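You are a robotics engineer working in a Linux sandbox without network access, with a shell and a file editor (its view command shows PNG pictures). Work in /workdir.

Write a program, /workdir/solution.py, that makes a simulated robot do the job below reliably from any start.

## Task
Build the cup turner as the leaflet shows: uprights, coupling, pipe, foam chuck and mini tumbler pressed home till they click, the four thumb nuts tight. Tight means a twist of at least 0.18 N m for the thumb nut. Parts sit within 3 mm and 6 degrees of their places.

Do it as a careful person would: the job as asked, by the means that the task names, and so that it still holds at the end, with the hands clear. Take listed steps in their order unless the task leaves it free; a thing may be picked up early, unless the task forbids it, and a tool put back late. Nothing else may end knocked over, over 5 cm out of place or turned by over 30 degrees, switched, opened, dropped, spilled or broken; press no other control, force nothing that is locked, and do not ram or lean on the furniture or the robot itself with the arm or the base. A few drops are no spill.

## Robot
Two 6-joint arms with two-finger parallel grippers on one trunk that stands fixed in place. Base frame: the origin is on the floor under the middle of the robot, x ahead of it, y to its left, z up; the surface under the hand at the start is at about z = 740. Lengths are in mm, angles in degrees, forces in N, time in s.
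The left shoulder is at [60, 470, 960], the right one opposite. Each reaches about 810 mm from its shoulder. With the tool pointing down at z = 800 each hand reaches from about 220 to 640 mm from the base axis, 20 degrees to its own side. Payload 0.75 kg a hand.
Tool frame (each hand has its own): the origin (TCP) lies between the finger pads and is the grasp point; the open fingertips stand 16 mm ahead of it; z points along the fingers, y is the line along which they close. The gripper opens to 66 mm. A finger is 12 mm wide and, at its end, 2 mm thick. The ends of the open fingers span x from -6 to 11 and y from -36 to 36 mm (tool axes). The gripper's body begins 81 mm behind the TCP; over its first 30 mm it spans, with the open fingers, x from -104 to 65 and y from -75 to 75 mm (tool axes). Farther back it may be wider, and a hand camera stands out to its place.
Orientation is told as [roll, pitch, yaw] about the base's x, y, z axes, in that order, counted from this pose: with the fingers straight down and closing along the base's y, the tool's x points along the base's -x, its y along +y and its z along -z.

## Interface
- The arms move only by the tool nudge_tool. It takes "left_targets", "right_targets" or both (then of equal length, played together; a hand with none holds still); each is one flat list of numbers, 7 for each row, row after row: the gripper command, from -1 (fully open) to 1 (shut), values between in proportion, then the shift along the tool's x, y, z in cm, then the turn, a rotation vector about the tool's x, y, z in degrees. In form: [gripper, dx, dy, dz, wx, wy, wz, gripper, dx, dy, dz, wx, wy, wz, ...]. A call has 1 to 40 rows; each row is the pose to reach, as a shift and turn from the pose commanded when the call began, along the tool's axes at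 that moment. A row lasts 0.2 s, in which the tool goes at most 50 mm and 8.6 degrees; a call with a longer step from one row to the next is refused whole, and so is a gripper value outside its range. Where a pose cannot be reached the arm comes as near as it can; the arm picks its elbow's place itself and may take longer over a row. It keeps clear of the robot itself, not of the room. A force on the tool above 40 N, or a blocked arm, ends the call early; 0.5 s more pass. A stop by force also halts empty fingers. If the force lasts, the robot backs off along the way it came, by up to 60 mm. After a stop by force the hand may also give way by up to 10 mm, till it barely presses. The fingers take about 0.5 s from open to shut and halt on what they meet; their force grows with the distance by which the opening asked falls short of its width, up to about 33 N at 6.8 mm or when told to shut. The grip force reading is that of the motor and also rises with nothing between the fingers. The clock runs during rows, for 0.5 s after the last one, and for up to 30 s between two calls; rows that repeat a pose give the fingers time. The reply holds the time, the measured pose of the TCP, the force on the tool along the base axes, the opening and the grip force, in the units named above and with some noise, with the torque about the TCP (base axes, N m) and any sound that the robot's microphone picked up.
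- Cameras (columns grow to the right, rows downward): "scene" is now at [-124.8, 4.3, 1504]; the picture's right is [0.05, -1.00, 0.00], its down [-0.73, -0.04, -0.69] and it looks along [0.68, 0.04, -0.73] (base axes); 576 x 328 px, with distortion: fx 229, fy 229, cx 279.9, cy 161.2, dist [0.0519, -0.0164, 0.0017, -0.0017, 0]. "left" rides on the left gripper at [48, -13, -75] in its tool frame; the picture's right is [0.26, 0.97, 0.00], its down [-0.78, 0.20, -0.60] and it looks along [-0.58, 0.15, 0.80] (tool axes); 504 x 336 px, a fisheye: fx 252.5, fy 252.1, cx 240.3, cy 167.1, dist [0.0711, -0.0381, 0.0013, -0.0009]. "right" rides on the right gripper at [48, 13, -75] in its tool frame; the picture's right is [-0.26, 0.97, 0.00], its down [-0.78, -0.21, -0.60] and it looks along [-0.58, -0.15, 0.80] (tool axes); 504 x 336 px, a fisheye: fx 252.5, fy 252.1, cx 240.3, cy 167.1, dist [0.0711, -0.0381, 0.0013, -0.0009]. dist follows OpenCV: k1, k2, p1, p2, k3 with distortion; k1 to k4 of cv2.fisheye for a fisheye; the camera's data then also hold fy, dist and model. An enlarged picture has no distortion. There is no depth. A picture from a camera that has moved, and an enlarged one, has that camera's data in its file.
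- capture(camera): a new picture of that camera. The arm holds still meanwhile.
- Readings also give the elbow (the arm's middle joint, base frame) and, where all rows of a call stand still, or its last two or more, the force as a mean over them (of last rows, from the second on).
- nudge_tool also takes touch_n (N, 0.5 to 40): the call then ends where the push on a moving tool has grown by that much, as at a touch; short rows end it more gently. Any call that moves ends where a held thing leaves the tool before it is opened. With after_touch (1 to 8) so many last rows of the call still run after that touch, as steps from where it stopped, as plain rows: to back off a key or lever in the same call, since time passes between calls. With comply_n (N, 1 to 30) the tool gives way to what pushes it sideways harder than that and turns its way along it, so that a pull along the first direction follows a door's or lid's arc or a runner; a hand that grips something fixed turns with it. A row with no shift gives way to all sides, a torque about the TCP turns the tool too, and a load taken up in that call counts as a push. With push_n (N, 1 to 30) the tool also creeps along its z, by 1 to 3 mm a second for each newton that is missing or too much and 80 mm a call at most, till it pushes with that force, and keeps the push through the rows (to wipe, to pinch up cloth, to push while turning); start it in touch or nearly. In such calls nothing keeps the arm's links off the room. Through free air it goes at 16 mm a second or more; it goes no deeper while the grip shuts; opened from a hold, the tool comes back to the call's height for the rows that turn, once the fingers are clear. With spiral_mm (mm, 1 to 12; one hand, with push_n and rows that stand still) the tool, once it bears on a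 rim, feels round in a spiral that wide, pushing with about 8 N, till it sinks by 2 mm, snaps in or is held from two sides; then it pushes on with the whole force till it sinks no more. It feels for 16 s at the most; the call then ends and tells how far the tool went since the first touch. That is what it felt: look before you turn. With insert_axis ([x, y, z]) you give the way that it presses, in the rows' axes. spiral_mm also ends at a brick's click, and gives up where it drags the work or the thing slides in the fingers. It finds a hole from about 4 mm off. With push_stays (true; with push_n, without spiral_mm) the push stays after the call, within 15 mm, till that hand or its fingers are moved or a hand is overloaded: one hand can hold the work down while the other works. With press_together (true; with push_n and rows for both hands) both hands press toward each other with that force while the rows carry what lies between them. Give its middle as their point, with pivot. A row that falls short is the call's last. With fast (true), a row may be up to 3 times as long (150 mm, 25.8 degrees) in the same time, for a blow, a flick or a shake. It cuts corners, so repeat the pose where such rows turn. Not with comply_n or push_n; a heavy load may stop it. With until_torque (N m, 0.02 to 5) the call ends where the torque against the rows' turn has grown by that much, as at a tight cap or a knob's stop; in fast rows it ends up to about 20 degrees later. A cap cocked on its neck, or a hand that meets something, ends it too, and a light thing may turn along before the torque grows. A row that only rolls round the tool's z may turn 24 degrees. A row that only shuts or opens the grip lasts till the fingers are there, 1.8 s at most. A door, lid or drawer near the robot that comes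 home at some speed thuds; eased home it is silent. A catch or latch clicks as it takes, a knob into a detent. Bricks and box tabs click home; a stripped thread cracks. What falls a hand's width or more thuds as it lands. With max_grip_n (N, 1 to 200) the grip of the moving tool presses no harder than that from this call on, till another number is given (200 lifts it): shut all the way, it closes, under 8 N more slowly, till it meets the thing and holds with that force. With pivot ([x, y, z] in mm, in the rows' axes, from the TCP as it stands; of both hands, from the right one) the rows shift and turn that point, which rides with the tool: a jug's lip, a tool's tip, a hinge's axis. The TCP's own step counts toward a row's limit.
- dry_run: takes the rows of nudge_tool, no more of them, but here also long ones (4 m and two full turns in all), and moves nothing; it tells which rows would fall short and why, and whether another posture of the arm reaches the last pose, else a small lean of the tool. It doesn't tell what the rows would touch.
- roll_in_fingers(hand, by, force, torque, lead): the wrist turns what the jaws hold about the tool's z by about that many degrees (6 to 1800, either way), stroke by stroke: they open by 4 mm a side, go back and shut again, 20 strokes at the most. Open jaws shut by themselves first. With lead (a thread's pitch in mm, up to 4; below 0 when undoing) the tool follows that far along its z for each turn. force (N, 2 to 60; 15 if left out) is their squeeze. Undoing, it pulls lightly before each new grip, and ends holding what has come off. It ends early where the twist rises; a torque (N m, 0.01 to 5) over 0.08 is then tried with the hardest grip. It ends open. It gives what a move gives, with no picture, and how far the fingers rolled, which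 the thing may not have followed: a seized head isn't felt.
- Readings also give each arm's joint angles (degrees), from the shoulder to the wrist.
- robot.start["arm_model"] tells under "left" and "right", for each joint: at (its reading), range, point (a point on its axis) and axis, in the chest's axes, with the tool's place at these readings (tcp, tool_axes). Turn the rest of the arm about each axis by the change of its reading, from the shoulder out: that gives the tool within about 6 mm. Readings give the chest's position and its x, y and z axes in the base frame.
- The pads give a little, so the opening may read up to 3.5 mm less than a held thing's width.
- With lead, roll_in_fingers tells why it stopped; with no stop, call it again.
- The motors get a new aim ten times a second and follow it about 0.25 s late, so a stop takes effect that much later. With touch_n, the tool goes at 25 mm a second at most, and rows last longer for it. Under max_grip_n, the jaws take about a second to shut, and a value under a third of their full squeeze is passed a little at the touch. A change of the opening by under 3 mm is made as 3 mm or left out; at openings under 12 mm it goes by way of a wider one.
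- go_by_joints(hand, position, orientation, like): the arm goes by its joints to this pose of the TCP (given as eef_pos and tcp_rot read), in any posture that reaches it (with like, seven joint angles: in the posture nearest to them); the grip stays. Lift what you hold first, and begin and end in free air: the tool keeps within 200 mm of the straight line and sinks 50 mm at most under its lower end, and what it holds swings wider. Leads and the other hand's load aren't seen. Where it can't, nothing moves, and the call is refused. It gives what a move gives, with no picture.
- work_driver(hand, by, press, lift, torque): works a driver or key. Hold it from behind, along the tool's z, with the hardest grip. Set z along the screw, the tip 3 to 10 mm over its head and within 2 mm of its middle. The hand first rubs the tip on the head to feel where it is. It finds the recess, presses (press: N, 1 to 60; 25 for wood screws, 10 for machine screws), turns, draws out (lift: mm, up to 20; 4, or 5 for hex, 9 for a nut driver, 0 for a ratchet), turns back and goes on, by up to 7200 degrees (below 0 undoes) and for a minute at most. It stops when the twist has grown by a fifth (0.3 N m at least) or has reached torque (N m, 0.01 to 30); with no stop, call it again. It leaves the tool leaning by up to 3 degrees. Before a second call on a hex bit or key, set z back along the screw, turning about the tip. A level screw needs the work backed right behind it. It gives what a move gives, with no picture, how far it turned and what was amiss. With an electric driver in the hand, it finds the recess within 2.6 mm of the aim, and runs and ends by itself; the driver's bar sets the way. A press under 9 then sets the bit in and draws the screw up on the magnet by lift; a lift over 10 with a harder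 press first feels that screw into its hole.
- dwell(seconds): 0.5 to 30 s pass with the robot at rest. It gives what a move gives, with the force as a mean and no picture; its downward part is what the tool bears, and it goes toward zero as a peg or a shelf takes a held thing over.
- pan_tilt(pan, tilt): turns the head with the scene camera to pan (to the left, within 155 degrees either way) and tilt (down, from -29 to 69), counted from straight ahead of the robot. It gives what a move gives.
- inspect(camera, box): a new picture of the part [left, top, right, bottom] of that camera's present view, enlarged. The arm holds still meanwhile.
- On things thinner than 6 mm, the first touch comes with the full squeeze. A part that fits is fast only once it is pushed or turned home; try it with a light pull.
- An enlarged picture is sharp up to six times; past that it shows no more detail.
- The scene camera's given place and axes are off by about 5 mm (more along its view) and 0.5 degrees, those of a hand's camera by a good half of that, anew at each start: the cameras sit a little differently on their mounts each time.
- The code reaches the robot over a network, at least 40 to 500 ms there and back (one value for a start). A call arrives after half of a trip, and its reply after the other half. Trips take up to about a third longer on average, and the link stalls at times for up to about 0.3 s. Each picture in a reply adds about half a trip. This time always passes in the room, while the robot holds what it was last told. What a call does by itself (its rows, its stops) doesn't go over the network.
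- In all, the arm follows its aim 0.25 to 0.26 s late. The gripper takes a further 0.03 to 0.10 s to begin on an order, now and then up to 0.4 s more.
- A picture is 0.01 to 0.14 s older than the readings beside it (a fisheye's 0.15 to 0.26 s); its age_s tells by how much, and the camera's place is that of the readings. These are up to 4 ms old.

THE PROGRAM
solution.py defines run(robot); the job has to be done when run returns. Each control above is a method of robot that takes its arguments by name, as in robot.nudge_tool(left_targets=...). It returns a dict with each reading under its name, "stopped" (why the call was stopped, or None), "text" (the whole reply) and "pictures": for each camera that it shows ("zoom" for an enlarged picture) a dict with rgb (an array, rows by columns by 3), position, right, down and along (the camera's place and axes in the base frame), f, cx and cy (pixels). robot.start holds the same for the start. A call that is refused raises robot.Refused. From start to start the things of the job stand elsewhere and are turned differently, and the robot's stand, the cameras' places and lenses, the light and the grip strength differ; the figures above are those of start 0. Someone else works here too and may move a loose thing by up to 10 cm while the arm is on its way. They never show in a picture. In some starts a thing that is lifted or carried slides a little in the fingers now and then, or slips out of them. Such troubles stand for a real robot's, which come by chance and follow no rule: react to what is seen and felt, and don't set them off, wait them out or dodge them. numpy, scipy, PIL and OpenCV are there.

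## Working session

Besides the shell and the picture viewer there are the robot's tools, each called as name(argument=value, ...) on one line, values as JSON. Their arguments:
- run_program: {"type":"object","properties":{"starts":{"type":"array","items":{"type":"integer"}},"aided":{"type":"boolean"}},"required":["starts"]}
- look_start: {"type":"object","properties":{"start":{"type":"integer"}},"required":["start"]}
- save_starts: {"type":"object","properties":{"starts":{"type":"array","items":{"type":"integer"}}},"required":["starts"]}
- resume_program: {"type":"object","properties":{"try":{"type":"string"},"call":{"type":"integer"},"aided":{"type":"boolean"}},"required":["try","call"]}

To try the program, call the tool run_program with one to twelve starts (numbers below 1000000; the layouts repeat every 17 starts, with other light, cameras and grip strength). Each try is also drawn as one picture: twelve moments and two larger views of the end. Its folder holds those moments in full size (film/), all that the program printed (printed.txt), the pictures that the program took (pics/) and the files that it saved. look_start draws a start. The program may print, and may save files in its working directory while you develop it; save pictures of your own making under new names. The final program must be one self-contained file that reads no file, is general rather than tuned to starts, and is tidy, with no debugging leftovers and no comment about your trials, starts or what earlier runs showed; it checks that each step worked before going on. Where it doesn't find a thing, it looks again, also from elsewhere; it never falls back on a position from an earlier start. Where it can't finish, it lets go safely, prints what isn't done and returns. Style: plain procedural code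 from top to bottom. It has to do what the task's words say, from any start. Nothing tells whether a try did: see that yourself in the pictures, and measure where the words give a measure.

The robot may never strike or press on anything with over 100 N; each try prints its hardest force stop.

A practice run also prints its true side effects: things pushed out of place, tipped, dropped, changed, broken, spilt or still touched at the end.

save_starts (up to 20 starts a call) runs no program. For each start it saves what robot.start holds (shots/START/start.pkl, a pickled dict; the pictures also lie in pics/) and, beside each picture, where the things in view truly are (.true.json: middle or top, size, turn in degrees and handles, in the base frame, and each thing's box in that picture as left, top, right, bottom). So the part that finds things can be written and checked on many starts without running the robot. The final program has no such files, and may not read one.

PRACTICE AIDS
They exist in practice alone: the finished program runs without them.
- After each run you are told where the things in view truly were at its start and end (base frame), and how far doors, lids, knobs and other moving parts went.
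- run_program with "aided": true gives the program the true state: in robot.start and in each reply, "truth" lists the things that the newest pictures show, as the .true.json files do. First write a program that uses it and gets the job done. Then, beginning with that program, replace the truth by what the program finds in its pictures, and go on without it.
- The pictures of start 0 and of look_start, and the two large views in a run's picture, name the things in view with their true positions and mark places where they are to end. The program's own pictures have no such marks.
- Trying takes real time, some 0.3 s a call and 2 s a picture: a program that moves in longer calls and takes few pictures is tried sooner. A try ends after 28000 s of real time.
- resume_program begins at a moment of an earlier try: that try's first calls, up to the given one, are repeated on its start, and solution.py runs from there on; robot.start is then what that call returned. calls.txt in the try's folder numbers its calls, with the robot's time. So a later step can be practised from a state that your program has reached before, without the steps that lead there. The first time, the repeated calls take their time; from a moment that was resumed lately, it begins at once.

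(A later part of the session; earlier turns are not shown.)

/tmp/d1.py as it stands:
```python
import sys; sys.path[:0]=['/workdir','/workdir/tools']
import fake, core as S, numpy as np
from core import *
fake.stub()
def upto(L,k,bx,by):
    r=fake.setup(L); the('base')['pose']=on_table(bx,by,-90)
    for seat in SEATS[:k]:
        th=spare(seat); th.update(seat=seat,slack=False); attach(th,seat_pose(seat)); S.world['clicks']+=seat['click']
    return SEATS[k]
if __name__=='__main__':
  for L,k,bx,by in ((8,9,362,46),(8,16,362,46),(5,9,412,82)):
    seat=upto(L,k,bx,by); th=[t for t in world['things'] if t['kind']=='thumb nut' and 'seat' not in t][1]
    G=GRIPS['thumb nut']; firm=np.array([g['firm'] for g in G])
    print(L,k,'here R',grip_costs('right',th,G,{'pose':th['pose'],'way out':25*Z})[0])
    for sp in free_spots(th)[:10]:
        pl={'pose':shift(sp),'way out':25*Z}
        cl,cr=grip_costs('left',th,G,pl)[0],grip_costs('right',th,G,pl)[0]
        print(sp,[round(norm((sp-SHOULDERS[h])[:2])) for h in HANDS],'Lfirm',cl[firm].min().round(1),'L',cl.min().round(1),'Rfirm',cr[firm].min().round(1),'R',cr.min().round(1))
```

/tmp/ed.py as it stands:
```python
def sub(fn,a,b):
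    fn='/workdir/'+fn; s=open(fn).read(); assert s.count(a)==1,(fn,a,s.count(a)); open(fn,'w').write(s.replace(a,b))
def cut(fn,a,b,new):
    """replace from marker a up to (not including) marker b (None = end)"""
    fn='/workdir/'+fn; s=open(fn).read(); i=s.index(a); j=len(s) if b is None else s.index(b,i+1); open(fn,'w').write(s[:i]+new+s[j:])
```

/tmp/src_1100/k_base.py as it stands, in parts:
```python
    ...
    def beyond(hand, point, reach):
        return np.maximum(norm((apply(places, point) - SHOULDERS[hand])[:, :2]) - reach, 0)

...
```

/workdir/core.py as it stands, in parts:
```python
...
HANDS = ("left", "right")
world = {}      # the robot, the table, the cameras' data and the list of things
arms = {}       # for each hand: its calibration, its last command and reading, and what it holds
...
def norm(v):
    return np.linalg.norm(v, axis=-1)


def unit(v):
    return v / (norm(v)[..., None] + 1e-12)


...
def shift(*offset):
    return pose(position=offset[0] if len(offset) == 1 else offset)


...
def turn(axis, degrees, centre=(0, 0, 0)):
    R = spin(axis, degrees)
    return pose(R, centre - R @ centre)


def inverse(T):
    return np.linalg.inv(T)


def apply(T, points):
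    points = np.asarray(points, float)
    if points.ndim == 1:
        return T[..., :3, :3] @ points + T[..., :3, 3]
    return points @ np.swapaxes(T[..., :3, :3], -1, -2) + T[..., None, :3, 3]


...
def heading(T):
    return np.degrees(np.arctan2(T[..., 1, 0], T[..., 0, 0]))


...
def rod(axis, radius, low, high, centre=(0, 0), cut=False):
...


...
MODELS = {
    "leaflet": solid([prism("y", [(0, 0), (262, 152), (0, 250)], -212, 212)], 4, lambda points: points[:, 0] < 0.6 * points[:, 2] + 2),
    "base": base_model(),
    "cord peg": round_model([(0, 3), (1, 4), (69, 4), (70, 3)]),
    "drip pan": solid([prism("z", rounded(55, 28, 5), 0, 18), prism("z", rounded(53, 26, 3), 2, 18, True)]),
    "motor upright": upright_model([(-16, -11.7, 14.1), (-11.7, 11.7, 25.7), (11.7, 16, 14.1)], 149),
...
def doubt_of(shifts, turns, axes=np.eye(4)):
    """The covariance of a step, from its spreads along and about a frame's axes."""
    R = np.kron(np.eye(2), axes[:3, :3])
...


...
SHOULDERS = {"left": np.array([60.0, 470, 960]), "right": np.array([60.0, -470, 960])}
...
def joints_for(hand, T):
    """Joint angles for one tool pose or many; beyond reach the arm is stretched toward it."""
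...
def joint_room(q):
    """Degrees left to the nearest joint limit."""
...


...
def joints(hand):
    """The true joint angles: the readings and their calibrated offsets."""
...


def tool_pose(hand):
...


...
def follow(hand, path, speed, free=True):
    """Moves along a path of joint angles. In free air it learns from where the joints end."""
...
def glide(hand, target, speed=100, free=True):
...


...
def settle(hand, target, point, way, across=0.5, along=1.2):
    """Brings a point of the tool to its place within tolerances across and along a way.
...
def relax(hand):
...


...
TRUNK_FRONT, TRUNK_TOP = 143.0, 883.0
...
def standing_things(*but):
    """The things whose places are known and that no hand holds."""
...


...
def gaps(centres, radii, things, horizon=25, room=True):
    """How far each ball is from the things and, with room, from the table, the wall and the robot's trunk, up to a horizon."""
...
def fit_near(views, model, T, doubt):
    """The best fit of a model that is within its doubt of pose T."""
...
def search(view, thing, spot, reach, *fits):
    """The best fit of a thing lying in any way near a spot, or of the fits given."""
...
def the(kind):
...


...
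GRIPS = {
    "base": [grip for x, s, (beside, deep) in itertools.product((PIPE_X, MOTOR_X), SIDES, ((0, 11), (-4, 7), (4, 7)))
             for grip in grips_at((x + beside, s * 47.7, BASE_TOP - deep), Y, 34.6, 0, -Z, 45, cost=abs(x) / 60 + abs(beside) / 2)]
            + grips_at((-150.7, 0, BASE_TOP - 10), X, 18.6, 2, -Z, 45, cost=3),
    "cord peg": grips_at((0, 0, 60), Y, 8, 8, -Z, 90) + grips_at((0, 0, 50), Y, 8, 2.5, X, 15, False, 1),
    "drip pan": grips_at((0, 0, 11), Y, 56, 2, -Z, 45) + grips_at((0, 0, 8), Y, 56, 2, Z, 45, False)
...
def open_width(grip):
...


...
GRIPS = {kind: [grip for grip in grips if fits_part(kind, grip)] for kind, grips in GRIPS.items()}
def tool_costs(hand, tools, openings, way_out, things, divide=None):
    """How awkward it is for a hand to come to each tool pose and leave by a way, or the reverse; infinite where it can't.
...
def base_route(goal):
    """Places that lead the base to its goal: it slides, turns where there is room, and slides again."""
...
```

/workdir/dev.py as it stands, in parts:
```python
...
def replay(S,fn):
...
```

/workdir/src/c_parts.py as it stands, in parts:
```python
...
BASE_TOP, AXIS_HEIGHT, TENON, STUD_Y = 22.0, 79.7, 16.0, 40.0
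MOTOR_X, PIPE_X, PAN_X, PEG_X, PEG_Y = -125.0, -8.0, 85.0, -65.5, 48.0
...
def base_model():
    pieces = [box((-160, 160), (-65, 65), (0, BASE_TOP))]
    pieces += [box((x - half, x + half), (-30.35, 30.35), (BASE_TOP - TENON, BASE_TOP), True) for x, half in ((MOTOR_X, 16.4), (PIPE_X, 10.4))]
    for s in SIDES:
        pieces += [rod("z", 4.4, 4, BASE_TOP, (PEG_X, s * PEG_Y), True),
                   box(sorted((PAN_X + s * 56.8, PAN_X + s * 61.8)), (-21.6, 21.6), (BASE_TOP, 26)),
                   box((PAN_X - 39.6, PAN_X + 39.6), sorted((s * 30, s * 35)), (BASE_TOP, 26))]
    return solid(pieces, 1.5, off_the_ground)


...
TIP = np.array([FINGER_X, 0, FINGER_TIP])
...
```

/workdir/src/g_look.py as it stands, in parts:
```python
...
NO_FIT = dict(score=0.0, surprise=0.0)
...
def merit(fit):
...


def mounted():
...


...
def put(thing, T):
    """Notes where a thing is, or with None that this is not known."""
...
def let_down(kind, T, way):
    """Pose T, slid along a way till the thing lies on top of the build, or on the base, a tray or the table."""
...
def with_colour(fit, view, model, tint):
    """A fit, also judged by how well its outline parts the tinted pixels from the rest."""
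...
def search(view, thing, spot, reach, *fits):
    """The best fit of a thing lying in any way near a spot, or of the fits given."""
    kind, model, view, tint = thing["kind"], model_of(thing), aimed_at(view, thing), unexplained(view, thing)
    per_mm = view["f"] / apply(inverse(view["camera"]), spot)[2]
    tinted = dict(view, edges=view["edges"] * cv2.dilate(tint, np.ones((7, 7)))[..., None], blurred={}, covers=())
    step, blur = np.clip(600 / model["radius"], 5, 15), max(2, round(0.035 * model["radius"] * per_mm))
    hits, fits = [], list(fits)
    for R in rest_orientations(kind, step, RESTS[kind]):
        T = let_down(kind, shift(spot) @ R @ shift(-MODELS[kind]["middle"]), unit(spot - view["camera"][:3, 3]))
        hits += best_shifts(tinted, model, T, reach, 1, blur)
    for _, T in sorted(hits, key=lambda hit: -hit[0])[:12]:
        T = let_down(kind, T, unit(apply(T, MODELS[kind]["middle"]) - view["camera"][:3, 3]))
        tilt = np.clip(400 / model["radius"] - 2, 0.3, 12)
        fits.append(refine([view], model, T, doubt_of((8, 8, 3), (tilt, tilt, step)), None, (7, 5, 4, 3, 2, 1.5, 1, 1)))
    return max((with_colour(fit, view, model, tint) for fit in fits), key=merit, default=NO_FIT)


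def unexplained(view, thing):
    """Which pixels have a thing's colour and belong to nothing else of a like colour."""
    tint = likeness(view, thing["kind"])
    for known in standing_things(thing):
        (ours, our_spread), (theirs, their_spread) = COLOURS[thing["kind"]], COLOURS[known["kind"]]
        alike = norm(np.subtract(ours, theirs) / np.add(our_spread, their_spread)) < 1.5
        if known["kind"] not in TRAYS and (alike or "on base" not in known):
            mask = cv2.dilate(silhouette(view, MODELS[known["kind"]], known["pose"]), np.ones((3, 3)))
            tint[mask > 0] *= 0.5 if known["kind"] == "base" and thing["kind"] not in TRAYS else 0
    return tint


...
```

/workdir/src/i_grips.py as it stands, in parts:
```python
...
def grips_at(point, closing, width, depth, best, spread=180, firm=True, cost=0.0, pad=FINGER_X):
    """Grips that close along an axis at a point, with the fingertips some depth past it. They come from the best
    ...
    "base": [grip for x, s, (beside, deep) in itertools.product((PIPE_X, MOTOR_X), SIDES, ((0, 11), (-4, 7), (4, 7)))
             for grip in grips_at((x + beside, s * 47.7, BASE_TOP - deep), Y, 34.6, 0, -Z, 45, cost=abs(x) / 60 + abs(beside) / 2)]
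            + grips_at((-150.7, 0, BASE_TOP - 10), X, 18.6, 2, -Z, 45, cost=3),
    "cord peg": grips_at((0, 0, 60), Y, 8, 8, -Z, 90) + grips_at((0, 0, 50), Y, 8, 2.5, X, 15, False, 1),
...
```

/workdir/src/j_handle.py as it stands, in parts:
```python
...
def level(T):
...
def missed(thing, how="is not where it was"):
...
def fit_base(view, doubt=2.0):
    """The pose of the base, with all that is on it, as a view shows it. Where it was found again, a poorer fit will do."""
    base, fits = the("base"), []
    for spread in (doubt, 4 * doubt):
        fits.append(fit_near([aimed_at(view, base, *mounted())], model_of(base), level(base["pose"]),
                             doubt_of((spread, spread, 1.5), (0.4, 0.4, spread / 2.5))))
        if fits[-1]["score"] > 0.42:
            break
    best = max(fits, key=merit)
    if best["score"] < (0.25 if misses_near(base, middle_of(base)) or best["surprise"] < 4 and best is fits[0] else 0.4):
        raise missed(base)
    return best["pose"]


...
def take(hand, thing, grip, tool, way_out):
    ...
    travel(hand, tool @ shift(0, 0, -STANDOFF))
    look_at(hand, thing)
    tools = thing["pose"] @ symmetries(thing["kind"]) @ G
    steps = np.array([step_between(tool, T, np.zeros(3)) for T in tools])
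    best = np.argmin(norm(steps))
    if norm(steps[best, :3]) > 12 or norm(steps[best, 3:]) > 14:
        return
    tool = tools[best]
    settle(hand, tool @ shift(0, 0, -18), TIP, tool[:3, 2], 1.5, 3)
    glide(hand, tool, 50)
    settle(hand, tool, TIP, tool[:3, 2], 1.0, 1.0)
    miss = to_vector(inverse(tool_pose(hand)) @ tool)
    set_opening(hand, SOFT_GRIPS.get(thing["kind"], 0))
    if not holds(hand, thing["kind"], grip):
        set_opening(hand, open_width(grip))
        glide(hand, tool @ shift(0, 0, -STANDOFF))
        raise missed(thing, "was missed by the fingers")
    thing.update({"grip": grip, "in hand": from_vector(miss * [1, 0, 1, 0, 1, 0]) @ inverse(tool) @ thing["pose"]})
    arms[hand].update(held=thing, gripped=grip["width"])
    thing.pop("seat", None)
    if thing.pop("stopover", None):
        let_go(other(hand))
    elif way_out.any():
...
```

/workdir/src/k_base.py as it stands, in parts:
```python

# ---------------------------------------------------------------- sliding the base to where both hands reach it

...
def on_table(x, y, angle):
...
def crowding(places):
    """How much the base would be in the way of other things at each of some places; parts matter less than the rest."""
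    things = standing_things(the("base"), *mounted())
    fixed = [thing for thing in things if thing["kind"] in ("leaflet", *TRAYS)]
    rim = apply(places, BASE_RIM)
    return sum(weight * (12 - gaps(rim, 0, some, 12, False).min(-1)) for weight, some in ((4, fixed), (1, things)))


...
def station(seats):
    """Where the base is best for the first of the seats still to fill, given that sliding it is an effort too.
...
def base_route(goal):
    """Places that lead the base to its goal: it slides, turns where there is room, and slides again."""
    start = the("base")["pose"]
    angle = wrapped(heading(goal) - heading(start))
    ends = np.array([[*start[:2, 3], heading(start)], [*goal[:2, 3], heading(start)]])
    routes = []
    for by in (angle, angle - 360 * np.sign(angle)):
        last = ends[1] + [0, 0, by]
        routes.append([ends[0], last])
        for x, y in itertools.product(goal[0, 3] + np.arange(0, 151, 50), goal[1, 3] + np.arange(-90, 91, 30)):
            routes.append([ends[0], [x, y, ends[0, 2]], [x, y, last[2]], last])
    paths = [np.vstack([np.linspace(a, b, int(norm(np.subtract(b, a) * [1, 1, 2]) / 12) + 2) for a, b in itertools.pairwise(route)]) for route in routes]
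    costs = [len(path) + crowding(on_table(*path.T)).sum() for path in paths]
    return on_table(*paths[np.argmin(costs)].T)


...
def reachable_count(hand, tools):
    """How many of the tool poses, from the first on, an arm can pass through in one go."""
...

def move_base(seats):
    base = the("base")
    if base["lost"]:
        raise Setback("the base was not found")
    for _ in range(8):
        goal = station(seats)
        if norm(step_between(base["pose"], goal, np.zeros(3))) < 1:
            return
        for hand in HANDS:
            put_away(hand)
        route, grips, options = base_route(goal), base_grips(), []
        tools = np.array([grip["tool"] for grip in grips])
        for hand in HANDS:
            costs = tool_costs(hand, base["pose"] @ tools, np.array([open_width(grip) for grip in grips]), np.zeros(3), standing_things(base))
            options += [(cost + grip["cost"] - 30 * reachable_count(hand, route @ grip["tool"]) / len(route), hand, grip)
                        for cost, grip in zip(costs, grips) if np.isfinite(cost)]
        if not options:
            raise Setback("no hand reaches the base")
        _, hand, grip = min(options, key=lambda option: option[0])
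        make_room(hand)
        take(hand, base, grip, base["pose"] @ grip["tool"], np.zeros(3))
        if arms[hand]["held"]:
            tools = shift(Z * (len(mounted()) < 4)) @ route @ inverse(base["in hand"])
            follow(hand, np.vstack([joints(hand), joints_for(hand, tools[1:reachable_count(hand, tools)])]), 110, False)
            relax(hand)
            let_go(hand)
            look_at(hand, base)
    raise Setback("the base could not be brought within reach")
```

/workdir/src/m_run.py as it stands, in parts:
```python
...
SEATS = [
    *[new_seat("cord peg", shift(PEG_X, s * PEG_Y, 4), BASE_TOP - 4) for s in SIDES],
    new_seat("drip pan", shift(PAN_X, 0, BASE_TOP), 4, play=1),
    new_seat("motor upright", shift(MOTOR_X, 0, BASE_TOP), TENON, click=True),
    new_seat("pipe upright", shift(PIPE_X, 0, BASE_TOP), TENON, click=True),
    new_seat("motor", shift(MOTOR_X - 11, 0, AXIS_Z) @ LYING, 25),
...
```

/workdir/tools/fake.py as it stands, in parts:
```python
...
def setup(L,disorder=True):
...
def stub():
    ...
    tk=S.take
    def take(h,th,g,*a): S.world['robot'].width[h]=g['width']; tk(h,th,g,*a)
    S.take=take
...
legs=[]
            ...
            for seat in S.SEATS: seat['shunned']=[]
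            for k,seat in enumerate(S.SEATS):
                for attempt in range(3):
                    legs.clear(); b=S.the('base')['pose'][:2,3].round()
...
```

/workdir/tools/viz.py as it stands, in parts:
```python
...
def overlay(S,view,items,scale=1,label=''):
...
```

View /workdir/runs/034_start24/film.png

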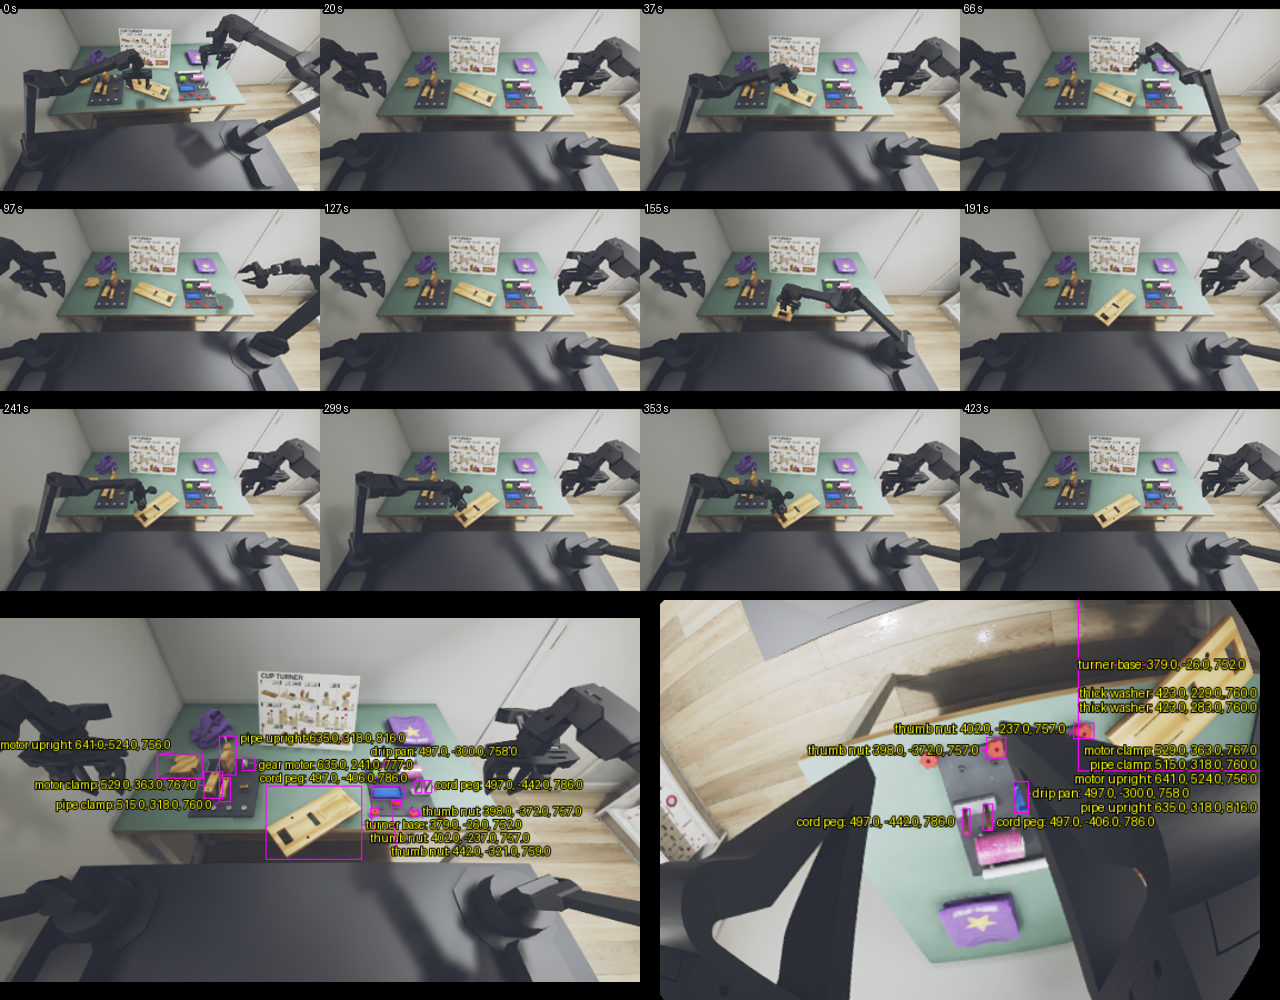

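```bash
cd /workdir; cat > /tmp/t1.py <<'E'
import sys; sys.path[:0]=['/workdir']
import dev,glob,pickle,re,core as S,numpy as np,viz,cv2
from core import *
d=dev.replay(S,'runs/034_start19/ov/070.pkl'); S.world.update(d['world']); S.arms.update(d['arms']); th=S.world['things'][d['index']]
rf=S.refine
def refine(*a,**k):
    f=rf(*a,**k); print(round(heading(a[2])),a[2][:3,3],'->',round(heading(f['pose'])),f['pose'][:3,3],'%.2f'%f['score']); return f
S.refine=refine
f=search(d['view'],th,d['spot'],d['reach'])
g=fit_near([d['view']],MODELS['base'],f['pose']@turn(Z,180),doubt_of(2,1))
cv2.imwrite('/tmp/a.jpg',viz.overlay(S,d['view'],[(MODELS['base'],g['pose'])],1,''))
E
python /tmp/t1.py;  sed -n '/SAVED 0/,$p' runs/034_start22/log.txt | cut -c1-170 | grep -v "push n"; python tools/mont.py /tmp/m.png 2 1.0 /tmp/a.jpg runs/034_start19/ov/071.jpg
```

```text
-40 [328.2  70.1 740.4] -> -41 [327.8  72.7 740.5] 0.38
-45 [331.3  72.8 740.4] -> -41 [327.9  72.8 740.3] 0.38
140 [349.2  52.8 740.4] -> 139 [347.2  56.1 740.2] 0.42
-35 [322.2  64.7 740.4] -> -41 [327.5  72.7 740.9] 0.38
-50 [334.   52.3 740.4] -> -49 [333.5  47.5 740.2] 0.20
135 [349.2  47.6 740.4] -> 139 [347.2  56.1 740.2] 0.42
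-30 [319.2  56.9 740.4] -> -31 [318.3  59.7 740.3] 0.15
145 [349.2  52.8 740.4] -> 139 [347.2  56.1 740.2] 0.42
-55 [340.2  62.9 740.4] -> -57 [341.3  58.8 740.6] 0.13
130 [346.1  44.9 740.4] -> 135 [344.2  53.  740. ] 0.25
150 [349.1  42.4 740.4] -> 150 [345.3  44.8 740.2] 0.13
-25 [316.2  51.7 740.4] -> -26 [315.8  51.3 740.4] 0.09
-41 [347.2  56.1 740.2] -> -41 [344.8  59.1 739. ] 0.67
-41 [347.2  56.1 740.2] -> -41 [344.8  59.1 739. ] 0.67
-41 [347.2  56.1 740.2] -> -41 [344.8  59.1 739. ] 0.67
-41 [347.2  56.1 740.2] -> -41 [344.8  59.1 739. ] 0.67
-41 [347.2  56.1 740.2] -> -41 [344.8  59.1 739. ] 0.67
-41 [347.2  56.1 740.2] -> -41 [344.8  59.1 739. ] 0.67
[47 84s] SAVED 0 real 124 cpu 25 {'real_nudge_tool': 53, 'n_nudge_tool': 15, 'real_pan_tilt': 1, 'n_pan_tilt': 1, 'real_capture': 1, 'n_capture': 1, 'real_inspect': 42, '
[47 84s] === SEAT 0 cord peg
[47 84s] station [406.  100.  739.7] base [526.9 117.7 739.7] -91
[49 99s]   #65 base+ left sc 0.16 su 2 [-1.7 -3.   0.5 -0.2 -0.  -0.1] 0.5s
[49 99s]   #66 base+ left sc 0.40 su 11 [-35.5  17.   -0.1  -0.1   0.1   0.1] 0.6s
[49 99s] PRINT Setback: the base is not where it was.
[53 106s]   #67 left tray scene sc 0.91 su 1 [-0.9  0.2 -0.1 -0.   0.1  0. ] 0.3s
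[54 106s]   #68 right tray scene sc 0.87 su 0 [-0.9  0.7  0.   0.   0.   0.2] 0.2s
[58 106s]   #69 search base scene sc 0.79 su 0 ov 0.54 [437.9 147.1 752.4] up [-0.0, -0.0, 1.0] 2.1s
[58 106s] station [406.  100.  739.7] base [437.9 147.1 739.4] -96
[60 114s]   #70 base+ left sc 0.65 su 1 [ 0.4 -0.6  0.9 -0.1  0.  -0.1] 0.3s
[61 116s]   settle 1 [ 0.5 -0.6 -0.9 -0.   0.   0.1]
[63 119s]   settle 1 [ 0.  -0.4  0.1 -0.2 -0.2 -0.3]
[64 120s]   shut tcp [391.  156.6 767.7] F [ 1.3 -1.2  0.1] M [-0.11, 0.12, 0.0] w 34.1 g 32.7
[69 126s]   #71 base+ left sc 0.62 su 1 [ 0.2  1.2  0.7 -0.1  0.   0.2] 0.3s
[69 126s] station [405.5 103.5 740.4] base [405.5 103.5 740.4] -90
[69 126s] PLAN cord peg right w 8 firm here tcp [ 490.3 -255.6  818.7] z [-0.0, 0.0, -1.0] x [-0.44, 0.9, 0.0] 7.8s
[72 141s]   #72 cord peg right sc 0.67 su 3 [ 0.6  0.3  1.8  0.3 -0.3 -0.4] 0.4s
[74 145s]   settle 2 [ 0.9  0.1  1.8 -0.2 -0.   0.1]
[75 146s]   settle 0 [ 0.  -0.3 -0.   0.1 -0.2 -0.1]
[76 148s]   shut tcp [ 490.8 -256.2  820.7] F [-2.4 -0.9 -0. ] M [0.08, -0.08, 0.0] w 6.5 g 32.8
[77 149s] PLAN cord peg right w 8 firm air tcp [436.8 -43.  938.1] z [0.0, 1.0, -0.0] x [-0.87, 0.0, 0.5] 8.2s
[79 162s]   #73 cord peg right sc 0.75 su 1 [ 0.1 -1.1  0.1 -0.2  0.  -0.4] 0.1s
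[79 162s] PLAN cord peg left w 8 firm air tcp [436.4  22.4 950.7] z [-0.0, -1.0, 0.01] x [-0.87, -0.0, -0.5] 1.2s
[81 168s]   #74 cord peg left sc 0.54 su 0 [ 0.5  0.4  1.   0.2 -0.   0.4] 0.4s
[82 170s]   settle 1 [-0.2  0.4 -1.4  0.1  0.1 -0.2]
[83 172s]   settle 0 [ 0.  -0.5 -0.6 -0.1  0.2  0.2]
[84 173s]   shut tcp [436.3  22.4 951.1] F [ 1.7 -0.1  0. ] M [-0.15, 0.0, -0.08] w 6.5 g 33.0
[86 176s] PLAN cord peg left w 8 firm seat tcp [449.7 170.3 813.4] z [-0.01, -0.01, -1.0] x [1.0, 0.0, -0.01] 1.2s
[89 187s]   #75 base+ left sc 0.71 su 1 [-0.9 -0.4 -0.4 -0.3 -0.1  0. ] 0.2s
[89 187s]   #76 cord peg left sc 0.47 su 4 [-1.2  0.4 -0.7 -0.3 -0.4  0. ] 0.1s
[89 187s]   #77 cord peg left sc 0.53 su 1 [-2.5  0.1 -3.1 -0.1 -1.2  0. ] 0.2s
[90 190s]   settle 1 [-0.   0.3  0.6  0.   0.1  0.1]
[91 190s]   #78 base+ left sc 0.76 su 1 [ 0.4  0.2 -0.  -0.4 -0.2  0.1] 0.2s
[91 190s]   #79 cord peg left sc 0.52 su 0 [-0.2 -0.  -0.5 -0.  -0.2  0. ] 0.1s
[91 190s]   #80 cord peg left sc 0.54 su 0 [-0.4 -0.1 -0.8 -0.  -0.3  0. ] 0.2s
[99 199s]   work_in left 1.7 tcp [452.6 169.3 814.7] F [-2.   1.7  1.9] M [0.01, -0.04, 0.01] w 6.5 g 33.7
[102 202s]   #81 base+ left sc 0.69 su 1 [-0.6  0.2 -1.2 -0.3 -0.1 -0.1] 0.2s
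[102 202s]   #82 cord peg left sc 0.58 su 1 [-0.2 -0.   2.7  0.1 -0.5 -0. ] 0.1s
[104 206s]   #83 base+ left sc 0.59 su 3 [ 0.2 -0.9  0.4 -0.6 -0.1  0. ] 0.2s
[104 206s]   #84 cord peg left sc 0.67 su 3 [-0.6 -0.4  3.   1.  -0.5  0.1] 0.1s
[106 209s]   #85 base+ left sc 0.69 su 1 [ 1.   0.2 -0.2 -0.3 -0.1 -0.1] 0.3s
[106 209s]   #86 cord peg left sc 0.80 su 3 [ 0.3 -0.6  3.2  0.2 -0.1  0.1] 0.1s
[106 209s]   look_in_seat False 0.80 [ 0.7 -0.2 -3.2  0.2 -0.2 -0.1]
[106 209s] PRINT Setback: the cord peg is not home.
[109 215s] PLAN cord peg left w 8 firm here tcp [455.8 169.4 814.4] z [0.0, -0.0, -1.0] x [-0.7, -0.71, -0.0] 0.7s
[111 219s]   #87 cord peg left sc 0.54 su 1 [-1.2  2.5  0.1  0.   0.3  0.5] 0.3s
[113 222s]   settle 2 [-0.8  1.  -0.2  0.2 -0.1 -0.1]
[120 231s]   settle 6 [ 0.1 -0.1  0.1  0.   0.2  0. ]
[121 232s]   shut tcp [454.9 171.7 814.7] F [ 0.4 -0.5 -0. ] M [0.0, 0.06, 0.0] w 6.5 g 33.0
[122 234s] PLAN cord peg left w 8 firm seat tcp [455.6 170.1 812.1] z [0.0, -0.01, -1.0] x [-0.7, -0.71, 0.0] 0.8s
[124 236s]   #88 base+ left sc 0.75 su 2 [-0.6  2.5 -0.1 -0.3 -0.2  0. ] 0.3s
[124 236s]   #89 cord peg left sc 0.46 su 0 [ 0.3  0.4  0.1  0.1  0.2 -0. ] 0.1s
[124 236s]   #90 cord peg left sc 0.46 su 0 [ 0.3  0.5  0.   0.   0.2 -0. ] 0.3s
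[126 240s]   settle 2 [ 0.2 -0.1  1.7 -0.2 -0.2  0.2]
[127 240s]   #91 base+ left sc 0.75 su 1 [-0.1  0.  -0.4 -0.4 -0.  -0. ] 0.3s
[127 240s]   #92 cord peg left sc 0.45 su 0 [ 0.1  0.2 -0.4 -0.1  0.   0. ] 0.2s
[127 240s]   #93 cord peg left sc 0.45 su 0 [ 0.2  0.3 -0.8 -0.3  0.1  0. ] 0.3s
[135 250s]   work_in left 3.0 tcp [455.1 171.7 814.6] F [ 2.8 -2.2  2.3] M [0.0, 0.03, 0.0] w 6.5 g 33.0
[138 252s]   #94 base+ left sc 0.64 su 1 [-0.3  0.1 -0.8 -0.1  0.1 -0. ] 0.4s
[138 252s]   #95 cord peg left sc 0.56 su 1 [ 0.2  0.3  1.8 -1.2  0.7  0. ] 0.2s
[138 252s]   look_in_seat True 0.56 [-1.  -0.6  0.  -0.7  1.2 -0. ]
[138 252s] SAVED 1 real 296 cpu 59 {'real_nudge_tool': 166, 'n_nudge_tool': 85, 'real_pan_tilt': 1, 'n_pan_tilt': 1, 'real_capture': 1, 'n_capture': 1, 'real_inspect': 65
[138 252s] === SEAT 1 cord peg
[138 252s] station [404.9 104.2 738.9] base [404.9 104.2 738.9] -90
[138 252s] PLAN cord peg right w 8 firm here tcp [ 483.3 -286.6  818.5] z [0.58, -0.4, -0.71] x [-0.58, 0.4, -0.71] 0.8s
[141 261s]   #96 cord peg right sc 0.79 su 3 [ 1.8 -1.2  1.9 -0.  -0.5 -0. ] 0.2s
[143 264s]   settle 2 [-1.3  0.3 -0.3 -0.1  0.2 -0.1]
[145 267s]   settle 1 [ 0.5  0.3  0.1  0.2  0.  -0.1]
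[146 268s]   shut tcp [ 485.1 -287.7  820.5] F [0.5 1.  0.1] M [-0.06, -0.05, -0.01] w 6.5 g 33.3
[147 270s] PLAN cord peg right w 8 firm seat tcp [356.  166.5 811.6] z [0.18, 0.68, -0.71] x [-0.18, -0.69, -0.7] 0.9s
[149 276s]   #97 base+ right sc 0.69 su 2 [-0.3 -1.7 -1.4  0.  -0.2 -0.2] 0.6s
[149 276s]   #98 cord peg right sc 0.83 su 1 [ 0.1 -0.3 -0.9  0.6 -0.  -0. ] 0.2s
[152 281s]   settle 3 [ 0.   0.2  1.  -0.2  0.4 -0.1]
[153 281s]   #99 base+ right sc 0.66 su 1 [ 0.4  0.  -1.  -0.  -0.2  0.2] 0.6s
[153 281s]   #100 cord peg right sc 0.78 su 0 [ 0.1  0.  -0.4  0.4 -0.3 -0. ] 0.2s
[160 290s]   work_in left 0.8 tcp [356.  166.5 812.8] F [-1.3 -1.3 -1. ] M [-0.01, -0.05, 0.03] w 6.5 g 33.2
[163 293s]   #101 base+ right sc 0.65 su 2 [ 0.1  0.3 -0.9 -0.4 -0.3 -0.1] 0.4s
[163 293s]   #102 cord peg right sc 0.71 su 4 [0.2 0.9 3.4 0.  0.1 0.2] 0.1s
[166 300s]   #103 base+ left sc 0.65 su 1 [ 0.3  1.2 -0.9 -0.1  0.1  0.2] 0.4s
[166 300s]   #104 cord peg left sc 0.78 su 3 [ 1.   0.1  1.2 -0.1  1.3  0.3] 0.2s
[166 300s]   look_in_seat True 0.78 [0.2 0.  0.  0.3 1.3 0.3]
[166 300s] SAVED 2 real 355 cpu 65 {'real_nudge_tool': 213, 'n_nudge_tool': 108, 'real_pan_tilt': 1, 'n_pan_tilt': 1, 'real_capture': 1, 'n_capture': 1, 'real_inspect': 7
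[166 300s] === SEAT 2 drip pan
[166 300s] station [405.7 103.7 738.8] base [405.7 103.7 738.8] -90
[166 300s] PLAN drip pan right w 56 firm here tcp [ 496.8 -147.7  774. ] z [0.02, 0.26, -0.97] x [-0.07, -0.96, -0.26] 0.2s
[169 308s]   #105 drip pan right sc 0.51 su 2 [-0.5  0.8  1.5 -0.9 -0.1 -0.1] 0.3s
[170 310s]   settle 1 [ 0.5 -0.6  0.6  0.2 -0.   0.1]
[171 312s]   settle 0 [-0.7 -0.5  0.2 -0.  -0.  -0.2]
[172 313s]   shut tcp [ 495.4 -147.6  776.1] F [-3.4 -2.2  0. ] M [0.03, -0.05, 0.03] w 54.9 g 32.7
[173 315s] PLAN drip pan right w 56 firm seat tcp [406.3  17.5 787.3] z [-0.0, 0.26, -0.97] x [0.0, -0.97, -0.26] 0.1s
[175 317s]   #106 base+ right sc 0.35 su 1 [ 0.3  0.2 -0.9 -0.2 -0.  -0. ] 0.3s
[175 317s]   #107 base+ right sc 0.37 su 1 [ 0.5  1.7 -1.1 -0.3 -0.  -0.1] 0.5s
[175 317s] PRINT Setback: the base is not where it was.
[179 324s]   #108 left tray scene sc 0.92 su 1 [-0.9  0.2 -0.1 -0.   0.1  0. ] 0.2s
[180 324s]   #109 right tray scene sc 0.86 su 0 [-0.9  0.8  0.   0.   0.   0.1] 0.2s
[184 324s]   #110 search base scene sc 0.79 su 0 ov 0.50 [405.3 103.5 776.5] up [0.0, -0.0, 1.0] 1.2s
[184 324s] station [405.3 103.5 739.5] base [405.3 103.5 739.5] -90
[184 324s] PLAN drip pan right w 56 firm seat tcp [405.8  17.3 787.9] z [-0.0, 0.26, -0.97] x [0.01, -0.97, -0.26] 0.1s
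[186 330s]   #111 base+ right sc 0.35 su 1 [ 0.1  0.  -0.2 -0.3 -0.  -0.1] 0.5s
[186 330s]   #112 base+ right sc 0.35 su 1 [ 0.1  0.  -0.2 -0.3 -0.  -0.1] 0.6s
[187 330s]   #113 base+ scene sc 0.70 su 0 [-0.1 -0.1 -0.4  0.   0.2  0.2] 0.3s
[187 330s]   #115 drip pan right+scene sc 0.40 su 4 [-0.1 -0.1 -1.9 -0.8  0.8  0.4] 0.4s
[187 330s]   #117 drip pan right+scene sc 0.41 su 2 [-0.1 -1.1 -2.2 -0.1  1.   0.3] 0.5s
[189 336s]   settle 2 [-0.3  0.3 -0.1 -0.   0.6  0.1]
[190 336s]   #118 base+ right sc 0.48 su 0 [ 0.3 -0.1 -0.5 -0.2 -0.1  0.1] 0.3s
[191 336s]   #119 base+ scene sc 0.68 su 0 [-0.5  0.1 -0.4  0.   0.2  0.1] 0.3s
[191 336s]   #121 drip pan right+scene sc 0.40 su 1 [0.  0.  0.2 0.2 0.7 0.1] 0.4s
[191 336s]   #123 drip pan right+scene sc 0.40 su 1 [ 0.  -0.   0.2  0.2  0.7  0. ] 0.5s
[199 353s]   work_in left 1.4 tcp [403.5  15.1 790.2] F [-0.5  0.1 -0.7] M [0.12, -0.02, -0.04] w 54.9 g 32.7
[202 356s]   #124 base+ right sc 0.44 su 2 [-1.5 -0.8 -1.6  0.2 -0.  -0.6] 0.3s
[202 356s]   #125 drip pan right sc 0.58 su 2 [-0.8 -0.6  0.9 -0.9  0.2  0.2] 0.3s
[202 356s]   look_in_seat True 0.58 [ 0.8 -0.8  0.  -0.2 -0.9  0.2]
[202 356s] SAVED 3 real 429 cpu 74 {'real_nudge_tool': 263, 'n_nudge_tool': 131, 'real_pan_tilt': 1, 'n_pan_tilt': 1, 'real_capture': 1, 'n_capture': 1, 'real_inspect': 8
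```

View /tmp/m.png

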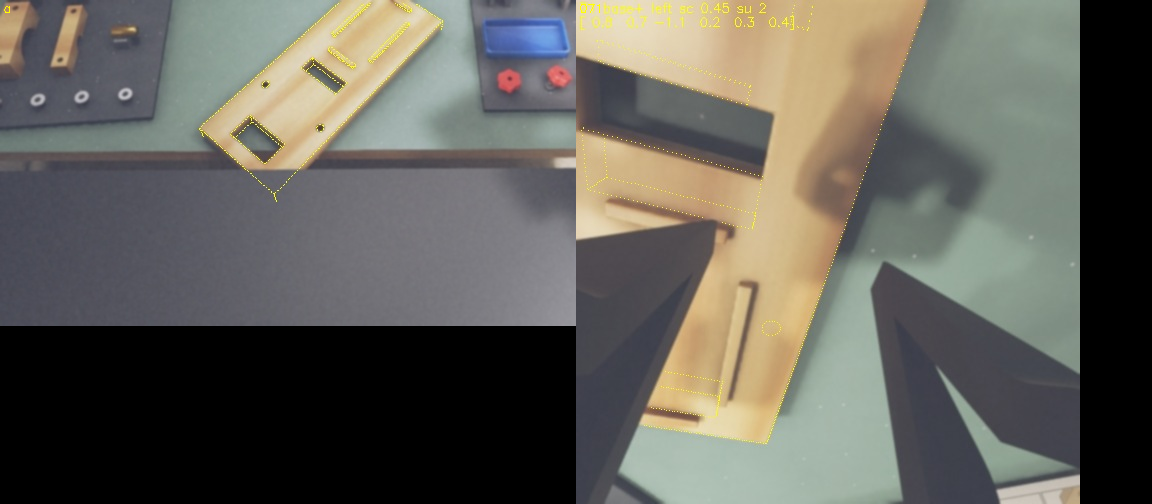

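```bash
cd /workdir; cat > /tmp/e1.py <<'E'
from ed import *
sub('src/c_parts.py','''(-30.35, 30.35), (BASE_TOP - TENON, BASE_TOP), True)''','''(-30.35, 30.35), (0, BASE_TOP), True)''')
sub('src/c_parts.py','''rod("z", 4.4, 4, BASE_TOP,''','''rod("z", 4.4, 0, BASE_TOP,''')
sub('src/m_run.py','''shift(PEG_X, s * PEG_Y, 4), BASE_TOP - 4)''','''shift(PEG_X, s * PEG_Y, 6.7), BASE_TOP - 6.7)''')
cut('src/g_look.py','''    for _, T in sorted(hits, key=lambda hit: -hit[0])[:12]:''','''def unexplained''','''    tilt = np.clip(400 / model["radius"] - 2, 0.3, 12)
    starts = [T for _, T in sorted(hits, key=lambda hit: -hit[0])[:12]]
    for _ in range(2):
        for T in starts:
            T = let_down(kind, T, unit(apply(T, MODELS[kind]["middle"]) - view["camera"][:3, 3]))
            fit = refine([view], model, T, doubt_of((8, 8, 3), (tilt, tilt, step)), None, (7, 5, 4, 3, 2, 1.5, 1, 1))
            fits.append(with_colour(fit, view, model, tint))
        starts = [turn(Z, 180, apply(fit["pose"], MODELS[kind]["middle"])) @ fit["pose"] for fit in sorted(fits, key=merit)[-1:]]
    return max(fits, key=merit, default=NO_FIT)


''')
sub('src/g_look.py','''hits, fits = [], list(fits)''','''hits, fits = [], [with_colour(fit, view, model, tint) for fit in fits]''')
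sub('src/g_look.py','''"""The best fit of a thing lying in any way near a spot, or of the fits given."""''','''"""The best fit of a thing lying in any way near a spot, or of the fits given. The best is also tried end for end."""''')
sub('src/j_handle.py','''    best = max(fits, key=merit)
    if best["score"] < (0.25''','''    best = fits[-1] if merit(fits[-1]) > merit(fits[0]) + 0.06 else fits[0]
    if best["score"] < (0.25''')
sub('src/j_handle.py','''    settle(hand, tool @ shift(0, 0, -18), TIP, tool[:3, 2], 1.5, 3)
    glide(hand, tool, 50)
    settle(hand, tool, TIP, tool[:3, 2], 1.0, 1.0)
''','''    try:
        settle(hand, tool @ shift(0, 0, -18), TIP, tool[:3, 2], 1.5, 3)
        glide(hand, tool, 50)
        settle(hand, tool, TIP, tool[:3, 2], 1.0, 1.0)
    except Setback as setback:
        raise missed(thing, f"was not reached, as {setback}") from setback
''')
sub('src/i_grips.py','''cost=abs(x) / 60 + abs(beside) / 2)]
            + grips_at((-150.7, 0, BASE_TOP - 10), X, 18.6, 2, -Z, 45, cost=3),''','''cost=abs(x) / 4.5 + abs(beside) / 2)]
            + grips_at((-150.7, 0, BASE_TOP - 10), X, 18.6, 2, -Z, 45, cost=28),''')
sub('src/k_base.py','''    return sum(weight * (12 - gaps(rim, 0, some, 12, False).min(-1)) for weight, some in ((4, fixed), (1, things)))''',
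'''    return (sum(weight * (12 - gaps(rim, 0, some, 12, False).min(-1)) for weight, some in ((4, fixed), (1, things)))
            + np.maximum(TRUNK_FRONT + 20 - rim[..., 0].min(-1), 0))''')
sub('src/k_base.py','''    costs = [len(path) + crowding(on_table(*path.T)).sum() for path in paths]
''','''    stretch = [np.maximum(np.min([norm(path[:, :2] - shoulder[:2]) for shoulder in SHOULDERS.values()], 0) - 510, 0) for path in paths]
    costs = [len(path) + crowding(on_table(*path.T)).sum() + beyond[1:] @ np.abs(np.diff(path[:, 2])) / 400 for path, beyond in zip(paths, stretch)]
''')
sub('src/k_base.py','''    for _ in range(8):
        goal = station(seats)
''','''    for _ in range(10):
        put(base, level(base["pose"]))
        goal = station(seats)
''')
sub('src/k_base.py','''            tools = shift(Z * (len(mounted()) < 4)) @ route @ inverse(base["in hand"])
            follow(hand, np.vstack([joints(hand), joints_for(hand, tools[1:reachable_count(hand, tools)])]), 110, False)
            relax(hand)
''','''            tools = route @ inverse(base["in hand"])
            tools = tools[:max(reachable_count(hand, lift @ tools), 1)]
            glide(hand, lift @ tool_pose(hand), 40, False)
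            follow(hand, np.vstack([joints(hand), joints_for(hand, lift @ tools[1:])]), 100, False)
            glide(hand, tools[-1], 30, False)
''')
sub('src/k_base.py','''reachable_count(hand, route @ grip["tool"])''','''reachable_count(hand, lift @ route @ grip["tool"])''')
sub('src/k_base.py','''def move_base(seats):
    base = the("base")
''','''def move_base(seats):
    """Brings the base to its station, grip by grip. While it is light it is carried, later it is slid."""
    base = the("base")
    lift = shift(0, 0, 15 if len(mounted()) < 4 else 2)
''')
sub('src/k_base.py','''# ---------------------------------------------------------------- sliding the base''','''# ---------------------------------------------------------------- moving the base''')
sub('tools/fake.py','''S.world['robot'].width[h]=g['width']; tk(h,th,g,*a)''','''S.world['robot'].width[h]=g['width']; tk(h,th,g,*a); th['kind']=='base' and legs.append('%s%s'%(h[0],g['tool'][:2,3].round().astype(int).tolist()))''')
sub('tools/fake.py','''enumerate(S.SEATS):
''','''enumerate(S.SEATS[:int(os.environ.get('N',20))]):
''')
sub('tools/fake.py','import sys;','import sys,os;')
E
PYTHONPATH=/tmp python /tmp/e1.py; ./build.sh;  (N=1 python tools/fake.py 0 1 2 3 4 5 6 7 8 > /tmp/f1.txt 2>&1 & N=1 python tools/fake.py 9 10 11 12 13 14 15 16 > /tmp/f2.txt 2>&1; wait); cat /tmp/f1.txt /tmp/f2.txt
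```

```text
0 t 60 calls 24 pics 6 cpu 3 BASE [300.  52.] | cord peg l[-11, -48] R<30 R>seat30
1 t 62 calls 24 pics 6 cpu 4 BASE [312.  34.] | cord peg l[-5, 48] R<30 R>seat30
2 t 62 calls 24 pics 6 cpu 4 BASE [301.  34.] | cord peg l[-5, 48] R<30 R>seat30
3 t 58 calls 23 pics 6 cpu 3 BASE [312.  10.] | cord peg r[-11, -48] R<15 R>seat15
4 t 95 calls 34 pics 8 cpu 4 BASE [358.  34.] | cord peg r[-122, 48] l[-5, -48] R<30 R>seat30
5 t 86 calls 32 pics 8 cpu 17 BASE [412.  82.] | cord peg l[-11, -48] R<0 R>air90 L<air90 L>seat0
6 t 63 calls 24 pics 6 cpu 3 BASE [312. -14.] | cord peg l[-5, -48] R<15 R>seat15
7 t 79 calls 32 pics 8 cpu 4 BASE [412.  22.] | cord peg r[-122, -48] r[-5, -48] R<45 R>seat45
8 t 61 calls 24 pics 6 cpu 3 BASE [362.  46.] | cord peg l[-5, -48] R<30 R>seat30
9 t 60 calls 24 pics 6 cpu 3 BASE [312.  10.] | cord peg l[-5, 48] R<15 R>seat15
10 t 64 calls 24 pics 6 cpu 3 BASE [312.  46.] | cord peg l[-5, -48] R<30 R>seat30
11 t 91 calls 32 pics 8 cpu 17 BASE [412.  82.] | cord peg l[-11, -48] R<0 R>air90 L<air90 L>seat0
12 t 60 calls 24 pics 6 cpu 3 BASE [362.  46.] | cord peg l[-11, -48] R<30 R>seat30
13 t 92 calls 32 pics 8 cpu 16 BASE [462. 142.] | cord peg l[-11, -48] R<0 R>air90 L<air90 L>seat0
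14 t 56 calls 23 pics 6 cpu 3 BASE [362. -38.] | cord peg r[-5, -48] R<15 R>seat15
15 t 62 calls 24 pics 6 cpu 3 BASE [312.  34.] | cord peg l[-11, -48] R<30 R>seat30
16 t 59 calls 24 pics 6 cpu 3 BASE [362.  28.] | cord peg l[-11, -48] R<30 R>seat30
```

```bash
cd /workdir; cat > /tmp/d3.py <<'E'
import sys; sys.path[:0]=['/tmp']
from d1 import *
for L in (4,7):
    fake.setup(L); base=the('base'); goal=station(SEATS); route=base_route(goal); print(L,goal[:2,3],[ (*T[:2,3].round(),round(heading(T))) for T in route[::6]])
    G=GRIPS['base']; tools=np.array([g['tool'] for g in G])
    for h in HANDS:
        c=tool_costs(h, base["pose"] @ tools, np.array([open_width(g) for g in G]), np.zeros(3), standing_things(base))
        for g,cc in zip(G,c):
            r=joint_room(joints_for(h,base['pose']@g['tool']))
            if abs(g['tool'][0,3])<50 and r>-5: print(h,g['tool'][:3,3].round(),g['tool'][:3,2].round(1),r.round(),cc.round(1),reachable_count(h,shift(0,0,15)@route@g['tool']),len(route))
    print(len(G),sorted({(round(g['tool'][0,2],1),abs(g['tool'][0,3])<50) for g in G}))
E
python /tmp/d3.py 2>&1 | sed 's/np.float64//g'
```

```text
4 [358.  34.] [((539.0), (2.0), 104), ((471.0), (-8.0), 104), ((403.0), (-19.0), 104), ((358.0), (-26.0), 110), ((358.0), (-26.0), 145), ((358.0), (-26.0), -179), ((358.0), (-26.0), -143), ((358.0), (-26.0), -108), ((358.0), (-6.0), -90)]
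58 [((-0.5), np.False_), ((-0.3), np.False_), ((-0.3), np.True_), ((0.0), np.False_), ((0.0), np.True_), ((0.3), np.False_), ((0.3), np.True_), ((0.5), np.False_)]
7 [412.  22.] [((527.0), (-2.0), 63), ((464.0), (-22.0), 63), ((412.0), (-38.0), 63), ((412.0), (-38.0), 28), ((412.0), (-38.0), -8), ((412.0), (-38.0), -43), ((412.0), (-38.0), -78), ((412.0), (-8.0), -90)]
right [-5. 48. 31.] [ 0.3  0.  -1. ] -4.0 inf 0 46
right [-11.  48.  30.] [ 0.3  0.  -1. ] -1.0 inf 0 46
58 [((-0.5), np.False_), ((-0.3), np.False_), ((-0.3), np.True_), ((0.0), np.False_), ((0.0), np.True_), ((0.3), np.False_), ((0.3), np.True_), ((0.5), np.False_)]
```

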